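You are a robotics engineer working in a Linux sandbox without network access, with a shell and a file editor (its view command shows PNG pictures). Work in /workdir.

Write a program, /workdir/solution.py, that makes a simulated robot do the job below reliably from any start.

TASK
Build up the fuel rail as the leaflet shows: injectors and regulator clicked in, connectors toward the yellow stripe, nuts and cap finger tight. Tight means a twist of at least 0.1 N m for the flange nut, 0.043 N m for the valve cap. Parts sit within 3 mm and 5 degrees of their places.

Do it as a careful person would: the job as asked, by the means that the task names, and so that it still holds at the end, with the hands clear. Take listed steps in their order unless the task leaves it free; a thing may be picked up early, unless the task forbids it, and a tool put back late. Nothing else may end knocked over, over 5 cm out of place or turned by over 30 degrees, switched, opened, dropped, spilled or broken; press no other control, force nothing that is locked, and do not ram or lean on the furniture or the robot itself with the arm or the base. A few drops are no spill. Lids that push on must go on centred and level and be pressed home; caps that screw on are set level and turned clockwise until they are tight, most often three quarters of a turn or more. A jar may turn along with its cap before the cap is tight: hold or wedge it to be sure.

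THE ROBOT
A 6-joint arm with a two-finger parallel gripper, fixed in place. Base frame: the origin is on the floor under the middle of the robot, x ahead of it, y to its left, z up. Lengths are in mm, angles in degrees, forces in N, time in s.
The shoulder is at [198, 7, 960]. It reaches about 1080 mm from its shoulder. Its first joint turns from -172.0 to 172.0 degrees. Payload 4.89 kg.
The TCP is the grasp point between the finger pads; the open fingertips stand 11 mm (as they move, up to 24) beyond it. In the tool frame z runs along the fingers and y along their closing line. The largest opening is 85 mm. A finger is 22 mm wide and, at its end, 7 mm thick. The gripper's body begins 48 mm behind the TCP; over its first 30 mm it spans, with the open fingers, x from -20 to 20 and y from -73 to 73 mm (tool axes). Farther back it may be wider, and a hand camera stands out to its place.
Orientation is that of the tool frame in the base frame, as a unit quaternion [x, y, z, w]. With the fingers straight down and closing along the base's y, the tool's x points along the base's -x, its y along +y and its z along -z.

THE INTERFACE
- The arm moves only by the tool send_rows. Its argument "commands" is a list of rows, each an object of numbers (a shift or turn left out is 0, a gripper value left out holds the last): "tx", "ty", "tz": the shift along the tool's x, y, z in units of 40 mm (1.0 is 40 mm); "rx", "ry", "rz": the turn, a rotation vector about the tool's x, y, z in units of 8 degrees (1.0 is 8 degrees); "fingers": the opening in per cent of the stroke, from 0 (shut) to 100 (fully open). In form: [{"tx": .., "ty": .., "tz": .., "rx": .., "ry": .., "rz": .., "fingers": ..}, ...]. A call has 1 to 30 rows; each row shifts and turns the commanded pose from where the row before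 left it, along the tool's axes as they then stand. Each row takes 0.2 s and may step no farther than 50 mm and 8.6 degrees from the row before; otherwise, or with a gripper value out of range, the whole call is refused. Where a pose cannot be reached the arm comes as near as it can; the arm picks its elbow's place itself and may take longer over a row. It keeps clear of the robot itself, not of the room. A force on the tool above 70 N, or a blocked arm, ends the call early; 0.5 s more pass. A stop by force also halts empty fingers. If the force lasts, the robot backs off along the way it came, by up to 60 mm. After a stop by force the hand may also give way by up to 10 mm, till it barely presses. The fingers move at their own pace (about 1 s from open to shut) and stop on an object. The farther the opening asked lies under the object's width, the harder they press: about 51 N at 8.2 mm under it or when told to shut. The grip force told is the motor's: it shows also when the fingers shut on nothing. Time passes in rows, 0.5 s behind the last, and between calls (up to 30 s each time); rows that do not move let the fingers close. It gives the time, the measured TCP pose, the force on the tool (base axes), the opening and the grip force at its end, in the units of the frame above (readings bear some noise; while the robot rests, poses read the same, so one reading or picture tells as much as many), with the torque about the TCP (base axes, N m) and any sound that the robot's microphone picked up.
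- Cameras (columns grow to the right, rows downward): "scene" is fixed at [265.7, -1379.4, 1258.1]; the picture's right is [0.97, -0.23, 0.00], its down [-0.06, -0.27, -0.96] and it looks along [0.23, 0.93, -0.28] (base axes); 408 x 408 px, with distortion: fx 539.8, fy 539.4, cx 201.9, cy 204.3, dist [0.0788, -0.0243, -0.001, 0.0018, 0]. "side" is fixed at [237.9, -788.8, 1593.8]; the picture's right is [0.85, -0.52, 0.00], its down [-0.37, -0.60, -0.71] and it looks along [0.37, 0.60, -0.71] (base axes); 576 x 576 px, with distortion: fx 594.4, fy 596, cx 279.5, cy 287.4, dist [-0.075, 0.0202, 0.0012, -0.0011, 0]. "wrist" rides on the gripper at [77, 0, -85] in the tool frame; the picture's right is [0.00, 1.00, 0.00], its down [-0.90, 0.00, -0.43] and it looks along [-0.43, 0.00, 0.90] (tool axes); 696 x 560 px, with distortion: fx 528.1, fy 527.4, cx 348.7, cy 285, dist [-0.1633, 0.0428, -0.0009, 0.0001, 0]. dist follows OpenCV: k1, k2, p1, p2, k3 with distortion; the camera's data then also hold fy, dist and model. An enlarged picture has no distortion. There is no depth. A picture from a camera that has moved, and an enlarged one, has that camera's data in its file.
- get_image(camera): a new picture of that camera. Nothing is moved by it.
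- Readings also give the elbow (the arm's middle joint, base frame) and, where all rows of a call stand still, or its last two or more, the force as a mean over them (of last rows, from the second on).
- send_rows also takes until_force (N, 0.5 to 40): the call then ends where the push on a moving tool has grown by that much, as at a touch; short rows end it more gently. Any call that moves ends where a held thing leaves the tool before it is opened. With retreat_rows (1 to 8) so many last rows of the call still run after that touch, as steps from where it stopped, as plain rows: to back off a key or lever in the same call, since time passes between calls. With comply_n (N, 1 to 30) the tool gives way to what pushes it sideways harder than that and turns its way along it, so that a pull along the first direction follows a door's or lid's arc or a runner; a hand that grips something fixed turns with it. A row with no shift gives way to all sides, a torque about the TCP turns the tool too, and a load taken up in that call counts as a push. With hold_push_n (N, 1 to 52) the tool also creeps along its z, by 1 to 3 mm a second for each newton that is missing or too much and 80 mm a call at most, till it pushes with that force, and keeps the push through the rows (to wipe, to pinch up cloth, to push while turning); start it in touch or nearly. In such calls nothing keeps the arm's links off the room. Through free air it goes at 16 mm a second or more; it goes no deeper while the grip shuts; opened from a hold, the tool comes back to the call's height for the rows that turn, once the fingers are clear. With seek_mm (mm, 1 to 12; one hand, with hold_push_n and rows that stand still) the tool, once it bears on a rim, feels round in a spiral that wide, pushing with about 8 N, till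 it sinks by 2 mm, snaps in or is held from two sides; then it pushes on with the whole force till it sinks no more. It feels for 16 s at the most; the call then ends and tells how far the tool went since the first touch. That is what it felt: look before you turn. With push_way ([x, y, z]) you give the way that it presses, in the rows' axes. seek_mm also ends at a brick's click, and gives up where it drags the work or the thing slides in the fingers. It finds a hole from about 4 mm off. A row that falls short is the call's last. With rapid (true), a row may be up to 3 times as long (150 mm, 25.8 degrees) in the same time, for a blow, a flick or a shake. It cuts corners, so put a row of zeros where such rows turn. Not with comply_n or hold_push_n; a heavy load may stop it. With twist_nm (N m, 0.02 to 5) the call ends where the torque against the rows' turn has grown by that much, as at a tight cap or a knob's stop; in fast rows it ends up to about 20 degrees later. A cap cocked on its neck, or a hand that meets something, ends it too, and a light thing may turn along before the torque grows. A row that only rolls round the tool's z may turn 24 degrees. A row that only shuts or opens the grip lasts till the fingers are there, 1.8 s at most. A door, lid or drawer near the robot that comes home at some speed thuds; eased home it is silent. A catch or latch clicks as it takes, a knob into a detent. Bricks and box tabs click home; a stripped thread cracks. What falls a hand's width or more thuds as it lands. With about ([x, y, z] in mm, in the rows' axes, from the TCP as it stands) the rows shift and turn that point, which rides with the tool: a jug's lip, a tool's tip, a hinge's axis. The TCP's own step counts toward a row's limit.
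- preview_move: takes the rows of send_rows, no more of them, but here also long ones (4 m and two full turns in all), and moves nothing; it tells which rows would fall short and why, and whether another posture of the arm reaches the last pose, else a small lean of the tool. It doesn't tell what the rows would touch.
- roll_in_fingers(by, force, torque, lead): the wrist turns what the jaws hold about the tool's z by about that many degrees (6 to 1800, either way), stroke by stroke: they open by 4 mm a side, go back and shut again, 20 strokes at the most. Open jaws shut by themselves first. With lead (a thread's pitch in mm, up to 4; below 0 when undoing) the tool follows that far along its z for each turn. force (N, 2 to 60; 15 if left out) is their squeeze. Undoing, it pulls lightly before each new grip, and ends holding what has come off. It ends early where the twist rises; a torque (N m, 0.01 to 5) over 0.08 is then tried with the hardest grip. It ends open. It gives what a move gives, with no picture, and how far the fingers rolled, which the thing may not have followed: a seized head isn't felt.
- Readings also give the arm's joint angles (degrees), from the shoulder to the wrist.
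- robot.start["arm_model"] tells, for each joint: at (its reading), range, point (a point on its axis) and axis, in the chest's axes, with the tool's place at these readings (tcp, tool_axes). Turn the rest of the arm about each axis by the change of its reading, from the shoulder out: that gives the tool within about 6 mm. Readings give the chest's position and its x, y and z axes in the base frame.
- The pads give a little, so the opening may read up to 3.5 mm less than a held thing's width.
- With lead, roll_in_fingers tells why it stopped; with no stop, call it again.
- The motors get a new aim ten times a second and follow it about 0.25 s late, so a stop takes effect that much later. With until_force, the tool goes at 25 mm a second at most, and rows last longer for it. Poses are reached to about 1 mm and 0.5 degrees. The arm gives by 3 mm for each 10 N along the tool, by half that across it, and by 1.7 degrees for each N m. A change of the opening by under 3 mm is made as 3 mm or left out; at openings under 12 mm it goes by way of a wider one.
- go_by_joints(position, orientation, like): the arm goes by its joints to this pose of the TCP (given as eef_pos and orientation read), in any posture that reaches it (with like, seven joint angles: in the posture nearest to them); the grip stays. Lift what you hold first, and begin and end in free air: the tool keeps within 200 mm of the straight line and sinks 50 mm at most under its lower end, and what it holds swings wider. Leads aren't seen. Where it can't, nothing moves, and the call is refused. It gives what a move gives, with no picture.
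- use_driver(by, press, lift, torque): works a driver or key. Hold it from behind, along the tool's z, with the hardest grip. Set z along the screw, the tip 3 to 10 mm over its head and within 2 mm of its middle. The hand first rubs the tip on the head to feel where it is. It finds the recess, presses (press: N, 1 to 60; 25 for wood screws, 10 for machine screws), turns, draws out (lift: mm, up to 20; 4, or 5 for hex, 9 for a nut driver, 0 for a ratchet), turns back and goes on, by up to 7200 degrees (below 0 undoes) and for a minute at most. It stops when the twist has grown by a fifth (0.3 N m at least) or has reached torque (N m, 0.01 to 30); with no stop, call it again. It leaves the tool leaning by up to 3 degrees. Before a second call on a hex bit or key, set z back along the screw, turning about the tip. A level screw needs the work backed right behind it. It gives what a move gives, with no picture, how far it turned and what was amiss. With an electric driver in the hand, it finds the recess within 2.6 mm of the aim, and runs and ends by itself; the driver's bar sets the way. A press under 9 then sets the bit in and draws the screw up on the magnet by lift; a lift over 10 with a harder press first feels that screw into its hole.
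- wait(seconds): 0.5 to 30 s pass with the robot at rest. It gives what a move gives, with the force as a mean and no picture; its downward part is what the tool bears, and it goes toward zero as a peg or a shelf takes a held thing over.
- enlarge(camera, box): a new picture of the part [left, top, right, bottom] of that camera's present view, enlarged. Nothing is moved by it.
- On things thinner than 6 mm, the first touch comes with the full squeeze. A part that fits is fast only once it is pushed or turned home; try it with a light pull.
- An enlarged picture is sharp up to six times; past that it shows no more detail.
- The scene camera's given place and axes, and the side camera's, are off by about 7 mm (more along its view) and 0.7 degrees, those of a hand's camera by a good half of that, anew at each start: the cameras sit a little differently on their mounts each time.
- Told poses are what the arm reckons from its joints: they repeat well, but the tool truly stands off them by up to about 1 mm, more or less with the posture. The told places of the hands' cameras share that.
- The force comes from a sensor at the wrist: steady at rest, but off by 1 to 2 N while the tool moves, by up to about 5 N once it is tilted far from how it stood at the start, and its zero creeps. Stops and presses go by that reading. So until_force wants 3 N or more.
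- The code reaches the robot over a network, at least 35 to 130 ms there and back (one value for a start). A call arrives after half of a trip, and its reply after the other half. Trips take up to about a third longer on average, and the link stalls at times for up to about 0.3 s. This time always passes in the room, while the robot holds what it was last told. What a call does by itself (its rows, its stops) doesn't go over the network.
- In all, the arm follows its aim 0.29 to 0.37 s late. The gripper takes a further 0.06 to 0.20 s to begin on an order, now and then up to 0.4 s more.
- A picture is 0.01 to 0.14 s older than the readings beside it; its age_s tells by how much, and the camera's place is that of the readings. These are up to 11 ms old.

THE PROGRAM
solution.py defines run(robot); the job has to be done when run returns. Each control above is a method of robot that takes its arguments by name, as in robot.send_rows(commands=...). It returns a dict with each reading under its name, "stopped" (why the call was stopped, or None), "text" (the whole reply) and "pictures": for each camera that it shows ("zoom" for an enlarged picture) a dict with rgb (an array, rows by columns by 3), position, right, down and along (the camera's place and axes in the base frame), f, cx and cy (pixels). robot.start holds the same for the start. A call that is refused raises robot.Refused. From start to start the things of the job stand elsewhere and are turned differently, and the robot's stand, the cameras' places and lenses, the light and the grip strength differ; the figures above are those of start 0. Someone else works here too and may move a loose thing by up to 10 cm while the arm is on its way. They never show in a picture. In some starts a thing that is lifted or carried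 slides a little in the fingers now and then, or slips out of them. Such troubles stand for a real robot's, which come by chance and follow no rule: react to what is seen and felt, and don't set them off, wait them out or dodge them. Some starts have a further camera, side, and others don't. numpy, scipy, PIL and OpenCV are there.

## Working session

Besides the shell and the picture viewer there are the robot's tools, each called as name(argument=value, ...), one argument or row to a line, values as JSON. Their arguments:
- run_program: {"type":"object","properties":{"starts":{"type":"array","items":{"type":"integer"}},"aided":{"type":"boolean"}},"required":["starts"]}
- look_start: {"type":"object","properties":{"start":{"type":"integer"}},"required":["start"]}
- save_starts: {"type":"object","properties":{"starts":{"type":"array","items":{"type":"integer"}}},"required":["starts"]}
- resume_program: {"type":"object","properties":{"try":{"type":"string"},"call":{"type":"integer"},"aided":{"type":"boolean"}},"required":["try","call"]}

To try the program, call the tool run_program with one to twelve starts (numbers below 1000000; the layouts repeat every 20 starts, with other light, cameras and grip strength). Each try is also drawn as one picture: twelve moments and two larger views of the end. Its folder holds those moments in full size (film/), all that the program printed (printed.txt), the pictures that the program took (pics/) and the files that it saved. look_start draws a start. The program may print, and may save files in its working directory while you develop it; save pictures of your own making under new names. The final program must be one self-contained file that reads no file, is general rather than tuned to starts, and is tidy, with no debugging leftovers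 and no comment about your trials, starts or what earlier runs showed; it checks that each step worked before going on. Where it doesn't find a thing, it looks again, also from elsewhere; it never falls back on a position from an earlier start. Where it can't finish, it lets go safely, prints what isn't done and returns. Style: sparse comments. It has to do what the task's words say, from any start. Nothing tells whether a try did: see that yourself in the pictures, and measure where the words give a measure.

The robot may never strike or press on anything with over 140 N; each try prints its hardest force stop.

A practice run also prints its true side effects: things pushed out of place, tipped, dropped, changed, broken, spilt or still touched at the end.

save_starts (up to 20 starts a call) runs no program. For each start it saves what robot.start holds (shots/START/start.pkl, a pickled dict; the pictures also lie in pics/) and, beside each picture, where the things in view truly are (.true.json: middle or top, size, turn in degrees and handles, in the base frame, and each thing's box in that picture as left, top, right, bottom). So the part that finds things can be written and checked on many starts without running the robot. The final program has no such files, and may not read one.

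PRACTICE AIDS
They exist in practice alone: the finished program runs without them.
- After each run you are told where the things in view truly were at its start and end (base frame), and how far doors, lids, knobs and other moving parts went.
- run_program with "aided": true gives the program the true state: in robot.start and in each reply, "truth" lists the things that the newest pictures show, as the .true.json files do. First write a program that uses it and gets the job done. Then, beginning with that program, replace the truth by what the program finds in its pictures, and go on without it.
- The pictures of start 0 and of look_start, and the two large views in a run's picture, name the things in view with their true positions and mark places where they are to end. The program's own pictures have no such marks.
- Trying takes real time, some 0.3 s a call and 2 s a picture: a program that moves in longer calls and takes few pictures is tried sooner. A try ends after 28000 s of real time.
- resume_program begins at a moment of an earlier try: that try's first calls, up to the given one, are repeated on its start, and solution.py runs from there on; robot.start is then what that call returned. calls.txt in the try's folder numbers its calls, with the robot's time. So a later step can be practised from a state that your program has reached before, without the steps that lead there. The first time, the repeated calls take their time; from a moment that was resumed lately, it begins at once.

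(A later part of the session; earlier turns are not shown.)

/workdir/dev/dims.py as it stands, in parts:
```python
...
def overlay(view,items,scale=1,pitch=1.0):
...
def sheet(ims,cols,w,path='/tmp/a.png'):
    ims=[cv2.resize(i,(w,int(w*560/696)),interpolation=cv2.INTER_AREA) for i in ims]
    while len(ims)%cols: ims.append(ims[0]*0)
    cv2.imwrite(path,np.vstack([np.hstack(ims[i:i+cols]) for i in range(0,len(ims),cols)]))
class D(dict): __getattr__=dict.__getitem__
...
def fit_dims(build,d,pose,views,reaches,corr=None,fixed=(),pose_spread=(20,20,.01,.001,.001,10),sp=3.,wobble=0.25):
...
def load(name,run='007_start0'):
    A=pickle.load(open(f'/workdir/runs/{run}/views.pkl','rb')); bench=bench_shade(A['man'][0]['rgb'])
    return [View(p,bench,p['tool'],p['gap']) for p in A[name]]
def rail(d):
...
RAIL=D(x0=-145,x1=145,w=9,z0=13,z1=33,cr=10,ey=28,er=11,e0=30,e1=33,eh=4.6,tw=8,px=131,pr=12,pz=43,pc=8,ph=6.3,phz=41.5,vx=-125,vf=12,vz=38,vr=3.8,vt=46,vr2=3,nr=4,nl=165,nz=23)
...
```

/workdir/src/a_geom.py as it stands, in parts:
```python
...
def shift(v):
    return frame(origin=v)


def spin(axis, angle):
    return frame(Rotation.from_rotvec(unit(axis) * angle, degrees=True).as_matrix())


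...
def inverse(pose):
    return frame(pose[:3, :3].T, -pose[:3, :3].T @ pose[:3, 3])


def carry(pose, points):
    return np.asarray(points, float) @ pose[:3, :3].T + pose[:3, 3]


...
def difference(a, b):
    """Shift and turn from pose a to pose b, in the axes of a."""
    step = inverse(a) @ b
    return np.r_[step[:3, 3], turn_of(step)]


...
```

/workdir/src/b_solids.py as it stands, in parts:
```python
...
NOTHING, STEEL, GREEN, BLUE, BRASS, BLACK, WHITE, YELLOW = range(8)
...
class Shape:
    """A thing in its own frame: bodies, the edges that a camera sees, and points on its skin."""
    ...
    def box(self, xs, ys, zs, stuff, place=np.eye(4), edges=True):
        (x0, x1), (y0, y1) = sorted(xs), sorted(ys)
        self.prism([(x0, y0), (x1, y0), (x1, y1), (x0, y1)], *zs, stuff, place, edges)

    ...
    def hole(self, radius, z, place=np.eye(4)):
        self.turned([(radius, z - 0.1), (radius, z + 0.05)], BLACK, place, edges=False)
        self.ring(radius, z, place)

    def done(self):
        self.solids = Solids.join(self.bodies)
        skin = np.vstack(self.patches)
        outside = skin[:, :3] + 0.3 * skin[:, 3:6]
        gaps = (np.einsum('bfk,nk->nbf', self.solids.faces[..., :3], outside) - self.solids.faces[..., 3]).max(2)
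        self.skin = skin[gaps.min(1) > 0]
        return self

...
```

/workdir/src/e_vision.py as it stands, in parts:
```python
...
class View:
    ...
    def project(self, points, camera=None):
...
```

View /tmp/a.png

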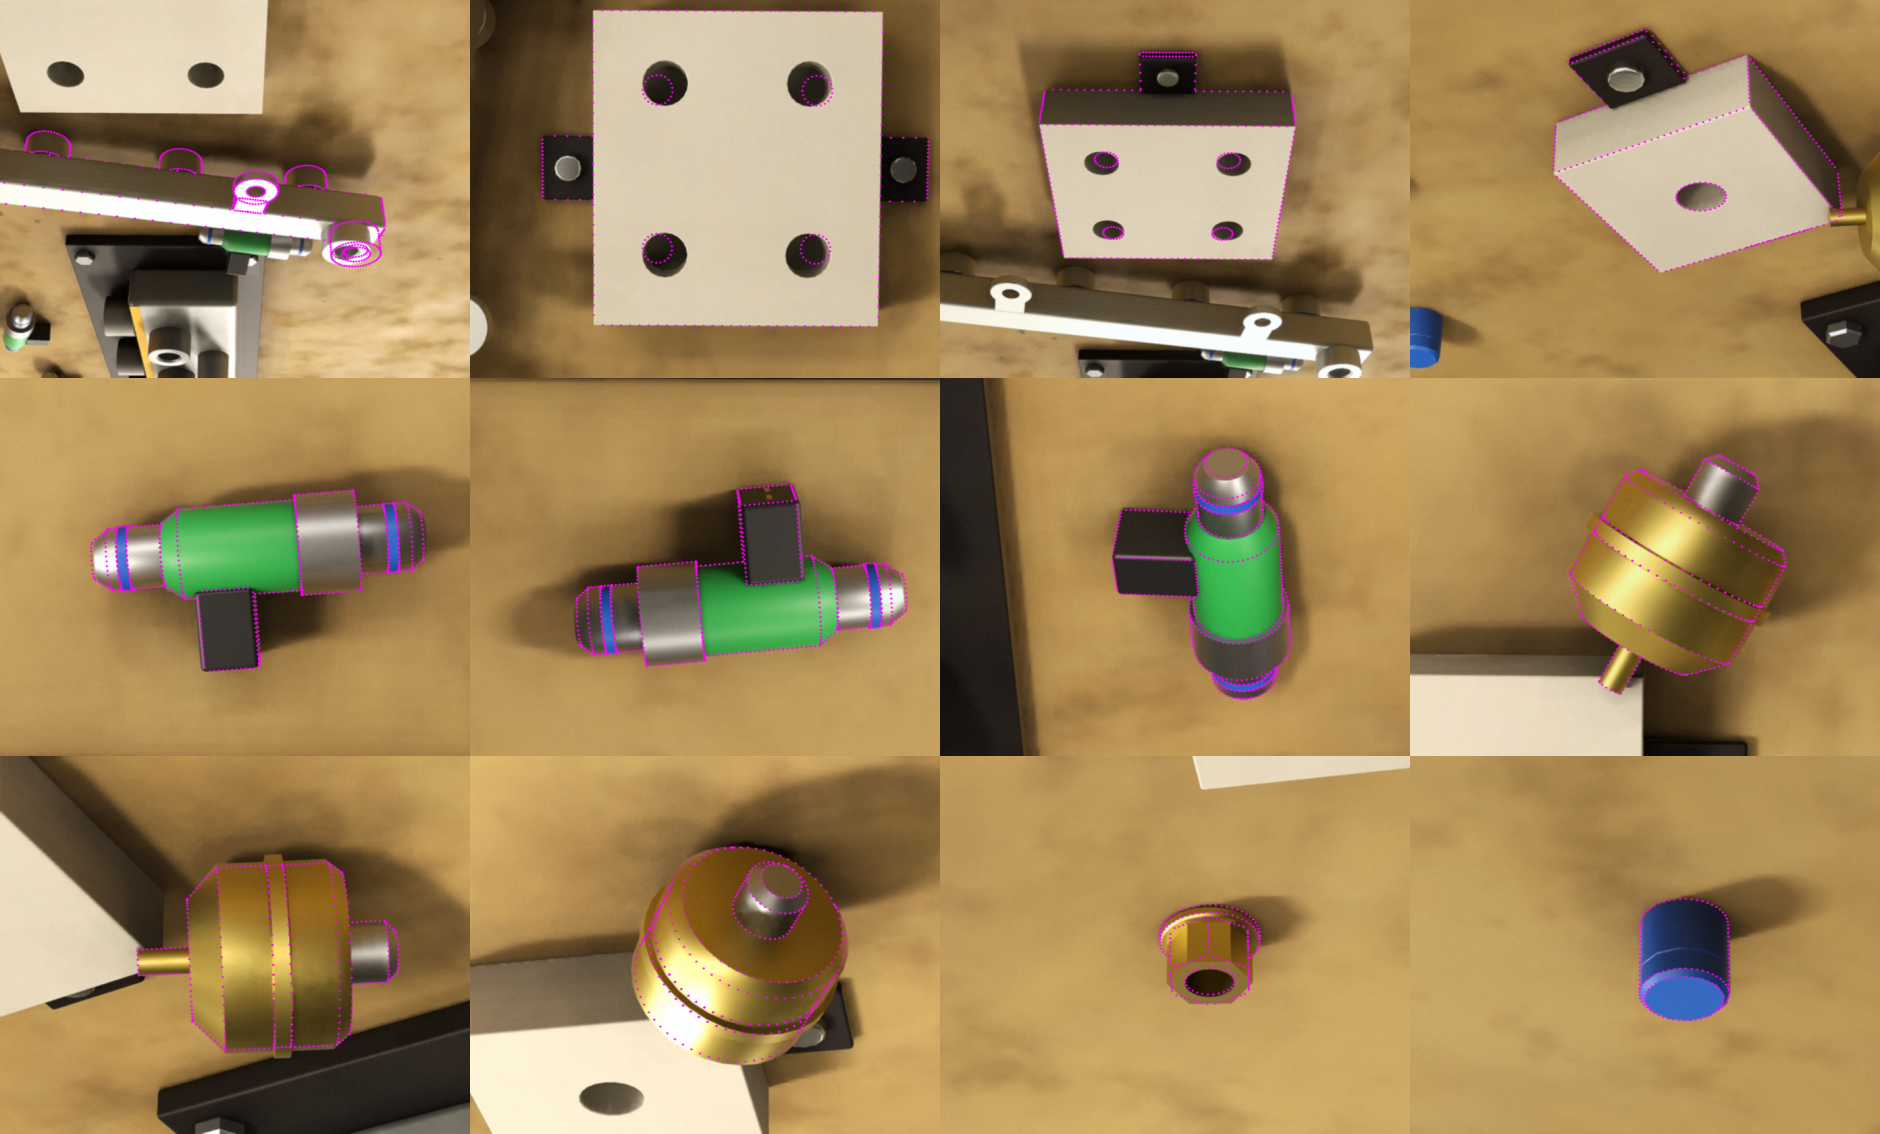

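```bash
cd /workdir; cat >> dev/dims.py <<'EOF'
def tipz(gap): return 11+np.sqrt(57.5**2-(gap/2-5.7)**2)-44
def fing(d,gap):
    s=Shape(); t=tipz(gap)+d.dz
    for k in (-1,1):
        y0,y1=k*(gap/2+d.gi),k*(gap/2+d.go)
        s.box((-d.w,d.w),(y0,y1),(t-d.L,t),BLACK,edges=False)
        for x in (-d.w,d.w):
            for y in (y0,y1): s.lines.append((np.array([x,y,t-d.L+3]),np.array([x,y,t-6])))
        s.lines.append((np.array([-7,y0,t]),np.array([7,y0,t])))
        s.box((-d.bw,d.bw),(y1,k*(gap/2+d.bo)),(t-45,t-d.bz),BLACK,edges=False)
    return s.done()
FING=D(dz=0,gi=0,go=7,w=11,L=37.5,bw=7.5,bo=14,bz=6)
EOF
cat > /tmp/t.py <<'EOF'
exec(open('/workdir/dev/dims.py').read())
pr=print
def print(*a):
    if not isinstance(a[0],(int,float)) or a[0]==.4: pr(*a)
_,_,c=pickle.load(open('/tmp/man2.pkl','rb'))
V=load('rail'); P=shift([589.2,86.2,740])@spin(Z,-11.34); RAIL.update(pz=46,phz=45,px=132,pr=13,pc=7.5,cr=11.4,w=9.6,z1=34,e1=34,vt=45)
d,P,_=fit_dims(rail,RAIL,P,V,[1.5,1,.7,.5,.4],corr=c,fixed=['ey'])
ims=[overlay(V[i],[(rail(d),P)],pitch=1.5) for i in (3,4,5)]
V=load('blk4'); P=shift([610.48,194.38,740])@spin(Z,-90)
def b(d):
    s=Shape(); s.box((-d.a,d.a),(-d.b,d.b),(0,d.h),WHITE)
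    for x,y in product((-1,1),(-1,1)): s.hole(d.r,d.h,shift([x*d.p,y*d.q,0]))
    return s.done()
d,P,_=fit_dims(b,D(a=50,b=55,h=22,r=7.8,p=25,q=30),P,V,[2,1,.7,.4],corr=c,sp=5)
V=load('fing')
for v in V[:4]:
    v.camera=v.told@c; ims.append(overlay(v,[(fing(FING,v.gap),v.tool)]))
pr(inverse(V[0].tool)@V[0].told@c)
sheet(ims[:6],3,620)
EOF
time python3 /tmp/t.py | grep -v ^corr
```

```text
0.4 2689 med 0.134 inl 0.6916619320959758
{'x0': -144.69, 'x1': 144.52, 'w': 9.41, 'z0': 13.24, 'z1': 33.76, 'cr': 11.32, 'ey': 28.0, 'er': 10.96, 'e0': 29.36, 'e1': 33.96, 'eh': 4.56, 'tw': 7.97, 'px': 131.55, 'pr': 12.98, 'pz': 45.75, 'pc': 7.19, 'ph': 6.68, 'phz': 45.34, 'vx': -125.07, 'vf': 12.28, 'vz': 38.02, 'vr': 3.75, 'vt': 44.43, 'vr2': 3.29, 'nr': 4.0, 'nl': 165.02, 'nz': 23.48}
pose [589.21  86.14 740.  ] [ -0.    -0.   -11.38]
0.4 872 med 0.028 inl 0.9414467152197535
{'a': 49.99, 'b': 54.96, 'h': 22.15, 'r': 7.69, 'p': 25.01, 'q': 30.0}
pose [610.43 194.43 740.  ] [ -0.    -0.   -89.95]
[[  0.01  -0.9   -0.43  75.88]
 [  1.     0.01  -0.    -5.13]
 [  0.01  -0.43   0.9  -78.87]
 [  0.     0.     0.     1.  ]]
real	0m7.994s
user	0m9.025s
sys	0m0.235s
```

View /tmp/a.png

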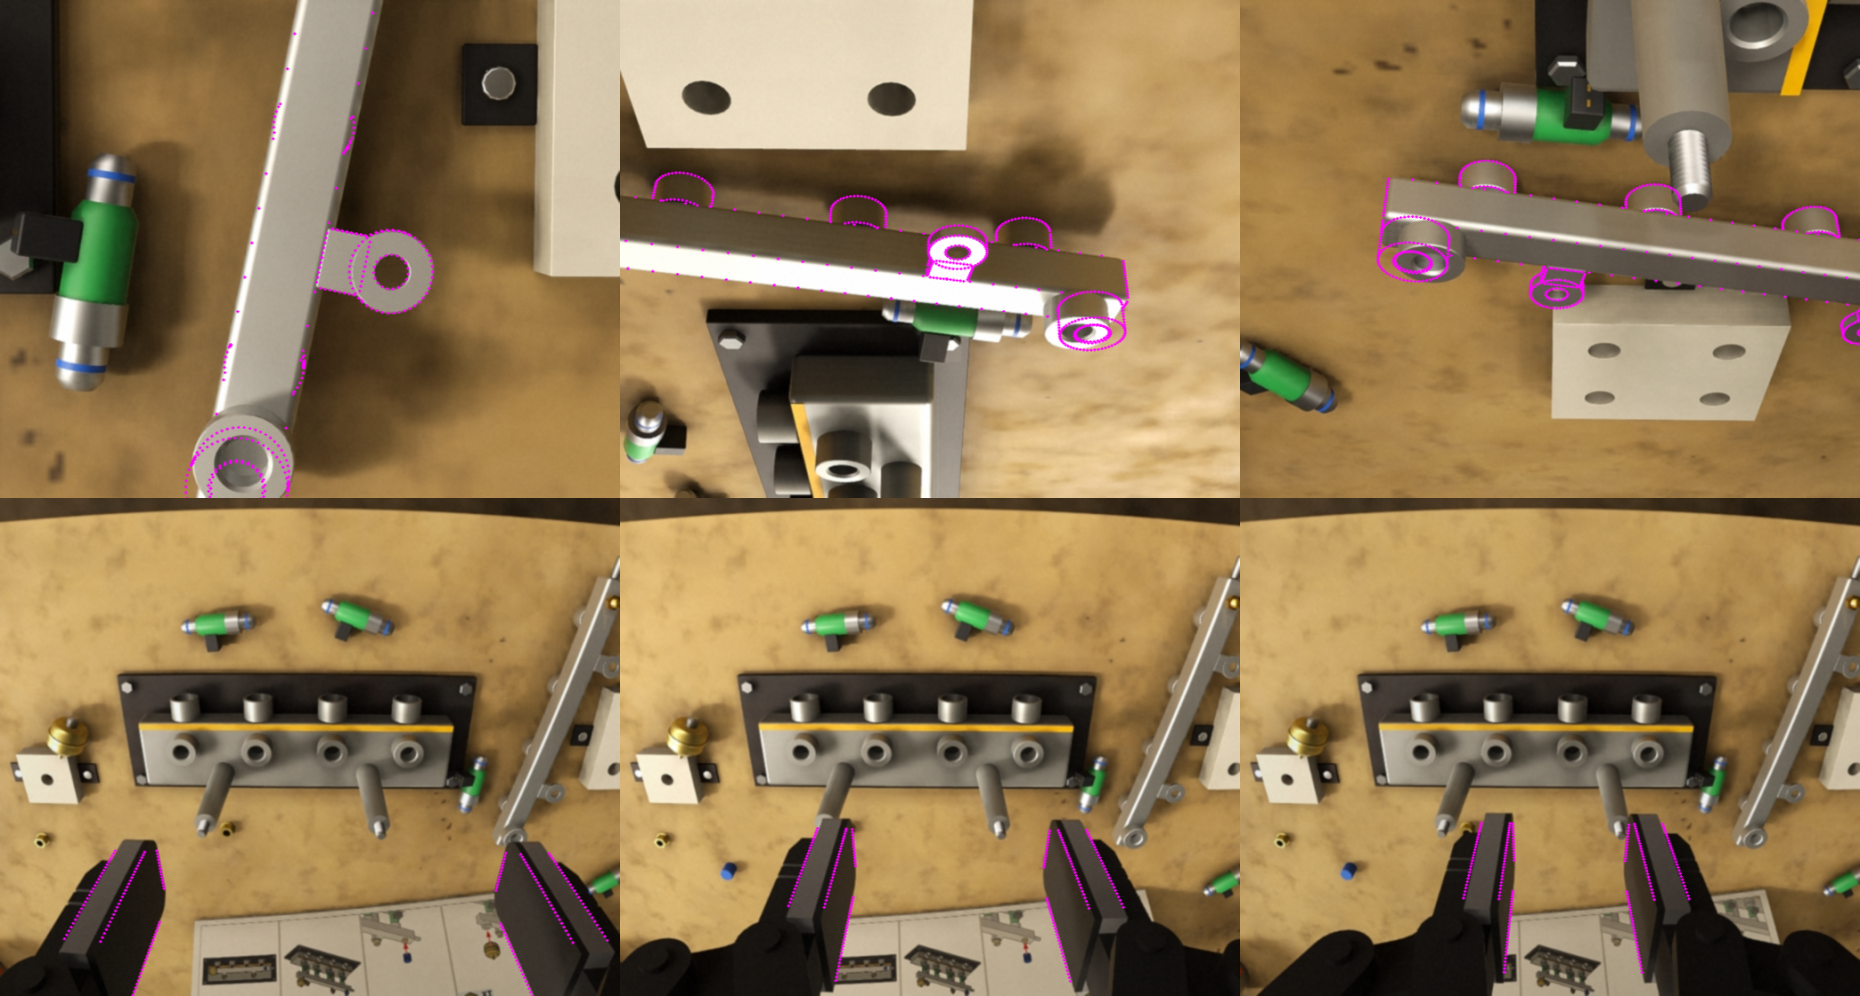

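```bash
cd /workdir; cat > /tmp/t.py <<'EOF'
exec(open('/workdir/dev/dims.py').read())
pr=print
def print(*a):
    if not isinstance(a[0],(int,float)) or a[0]==.4: pr(*a)
_,_,c=pickle.load(open('/tmp/man2.pkl','rb'))
V=load('rail'); P=shift([589.2,86.2,740])@spin(Z,-11.34); RAIL.update(pz=46,phz=45,px=128,pr=13,pc=7.5,cr=11.4,w=9.6,z1=34,e1=34,vt=45)
d,P,_=fit_dims(rail,RAIL,P,V,[1.5,1,.7,.5,.4],corr=c,fixed=['ey'])
ims=[overlay(V[i],[(rail(d),P)],pitch=1.5) for i in (3,)]
V=load('fing')
for v in V[:4]:
    b=lambda d:fing(d,v.gap); pr(v.gap)
    d,P,_=fit_dims(b,FING,v.tool,[v],[1,.7,.5,.4],corr=c,fixed=['L','bw','bo','bz'],pose_spread=(1,1,.001,.001,.001,.001),wobble=.001); pr(difference(v.tool,P))
    im=overlay(v,[(b(d),P)],2,2); u=int(v.project(carry(v.tool,[0,v.gap/2,0]))[0]*2); ims.append(im[560:,max(0,min(u-348,696)):][:,:696])
sheet(ims[:3],3,620)
EOF
time python3 /tmp/t.py | grep -v ^corr
```

```text
0.4 2721 med 0.144 inl 0.6892323758160973
{'x0': -144.7, 'x1': 144.5, 'w': 9.39, 'z0': 13.23, 'z1': 33.74, 'cr': 11.32, 'ey': 28.0, 'er': 10.96, 'e0': 29.36, 'e1': 33.97, 'eh': 4.55, 'tw': 7.97, 'px': 126.57, 'pr': 12.84, 'pz': 45.17, 'pc': 7.08, 'ph': 7.01, 'phz': 45.27, 'vx': -125.07, 'vf': 12.28, 'vz': 38.04, 'vr': 3.74, 'vt': 44.43, 'vr2': 3.34, 'nr': 4.01, 'nl': 165.04, 'nz': 23.42}
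pose [589.23  86.16 740.  ] [ -0.    -0.   -11.35]
85.2
0.4 191 med 0.028 inl 0.9951080536127564
{'dz': 0.97, 'gi': 0.15, 'go': 6.71, 'w': 11.0, 'L': 37.5, 'bw': 7.5, 'bo': 14.0, 'bz': 6.0}
pose [ 499.88 -149.83 1099.9 ] [ -0. 180.  -0.]
[ 0.12  0.07  0.    0.   -0.   -0.  ]
51.1
0.4 196 med 0.021 inl 0.9929601402981415
{'dz': 0.95, 'gi': 0.16, 'go': 6.77, 'w': 10.95, 'L': 37.5, 'bw': 7.5, 'bo': 14.0, 'bz': 6.0}
pose [ 499.86 -149.86 1099.9 ] [ -0. 180.  -0.]
[ 0.14  0.04  0.    0.   -0.   -0.  ]
30.5
0.4 188 med 0.026 inl 0.969418524553255
{'dz': 0.87, 'gi': -0.03, 'go': 6.57, 'w': 10.97, 'L': 37.5, 'bw': 7.5, 'bo': 14.0, 'bz': 6.0}
pose [ 499.88 -149.87 1099.9 ] [  0. 180.  -0.]
[ 0.12  0.03  0.    0.   -0.    0.  ]
0.0
0.4 108 med 0.028 inl 0.9519619263823789
{'dz': -0.0, 'gi': -0.6, 'go': 7.27, 'w': 11.06, 'L': 37.5, 'bw': 7.5, 'bo': 14.0, 'bz': 6.0}
pose [ 499.99 -149.87 1099.9 ] [  0. 180.  -0.]
[ 0.01  0.03 -0.    0.   -0.    0.  ]
real	0m7.576s
user	0m8.631s
sys	0m0.224s
```

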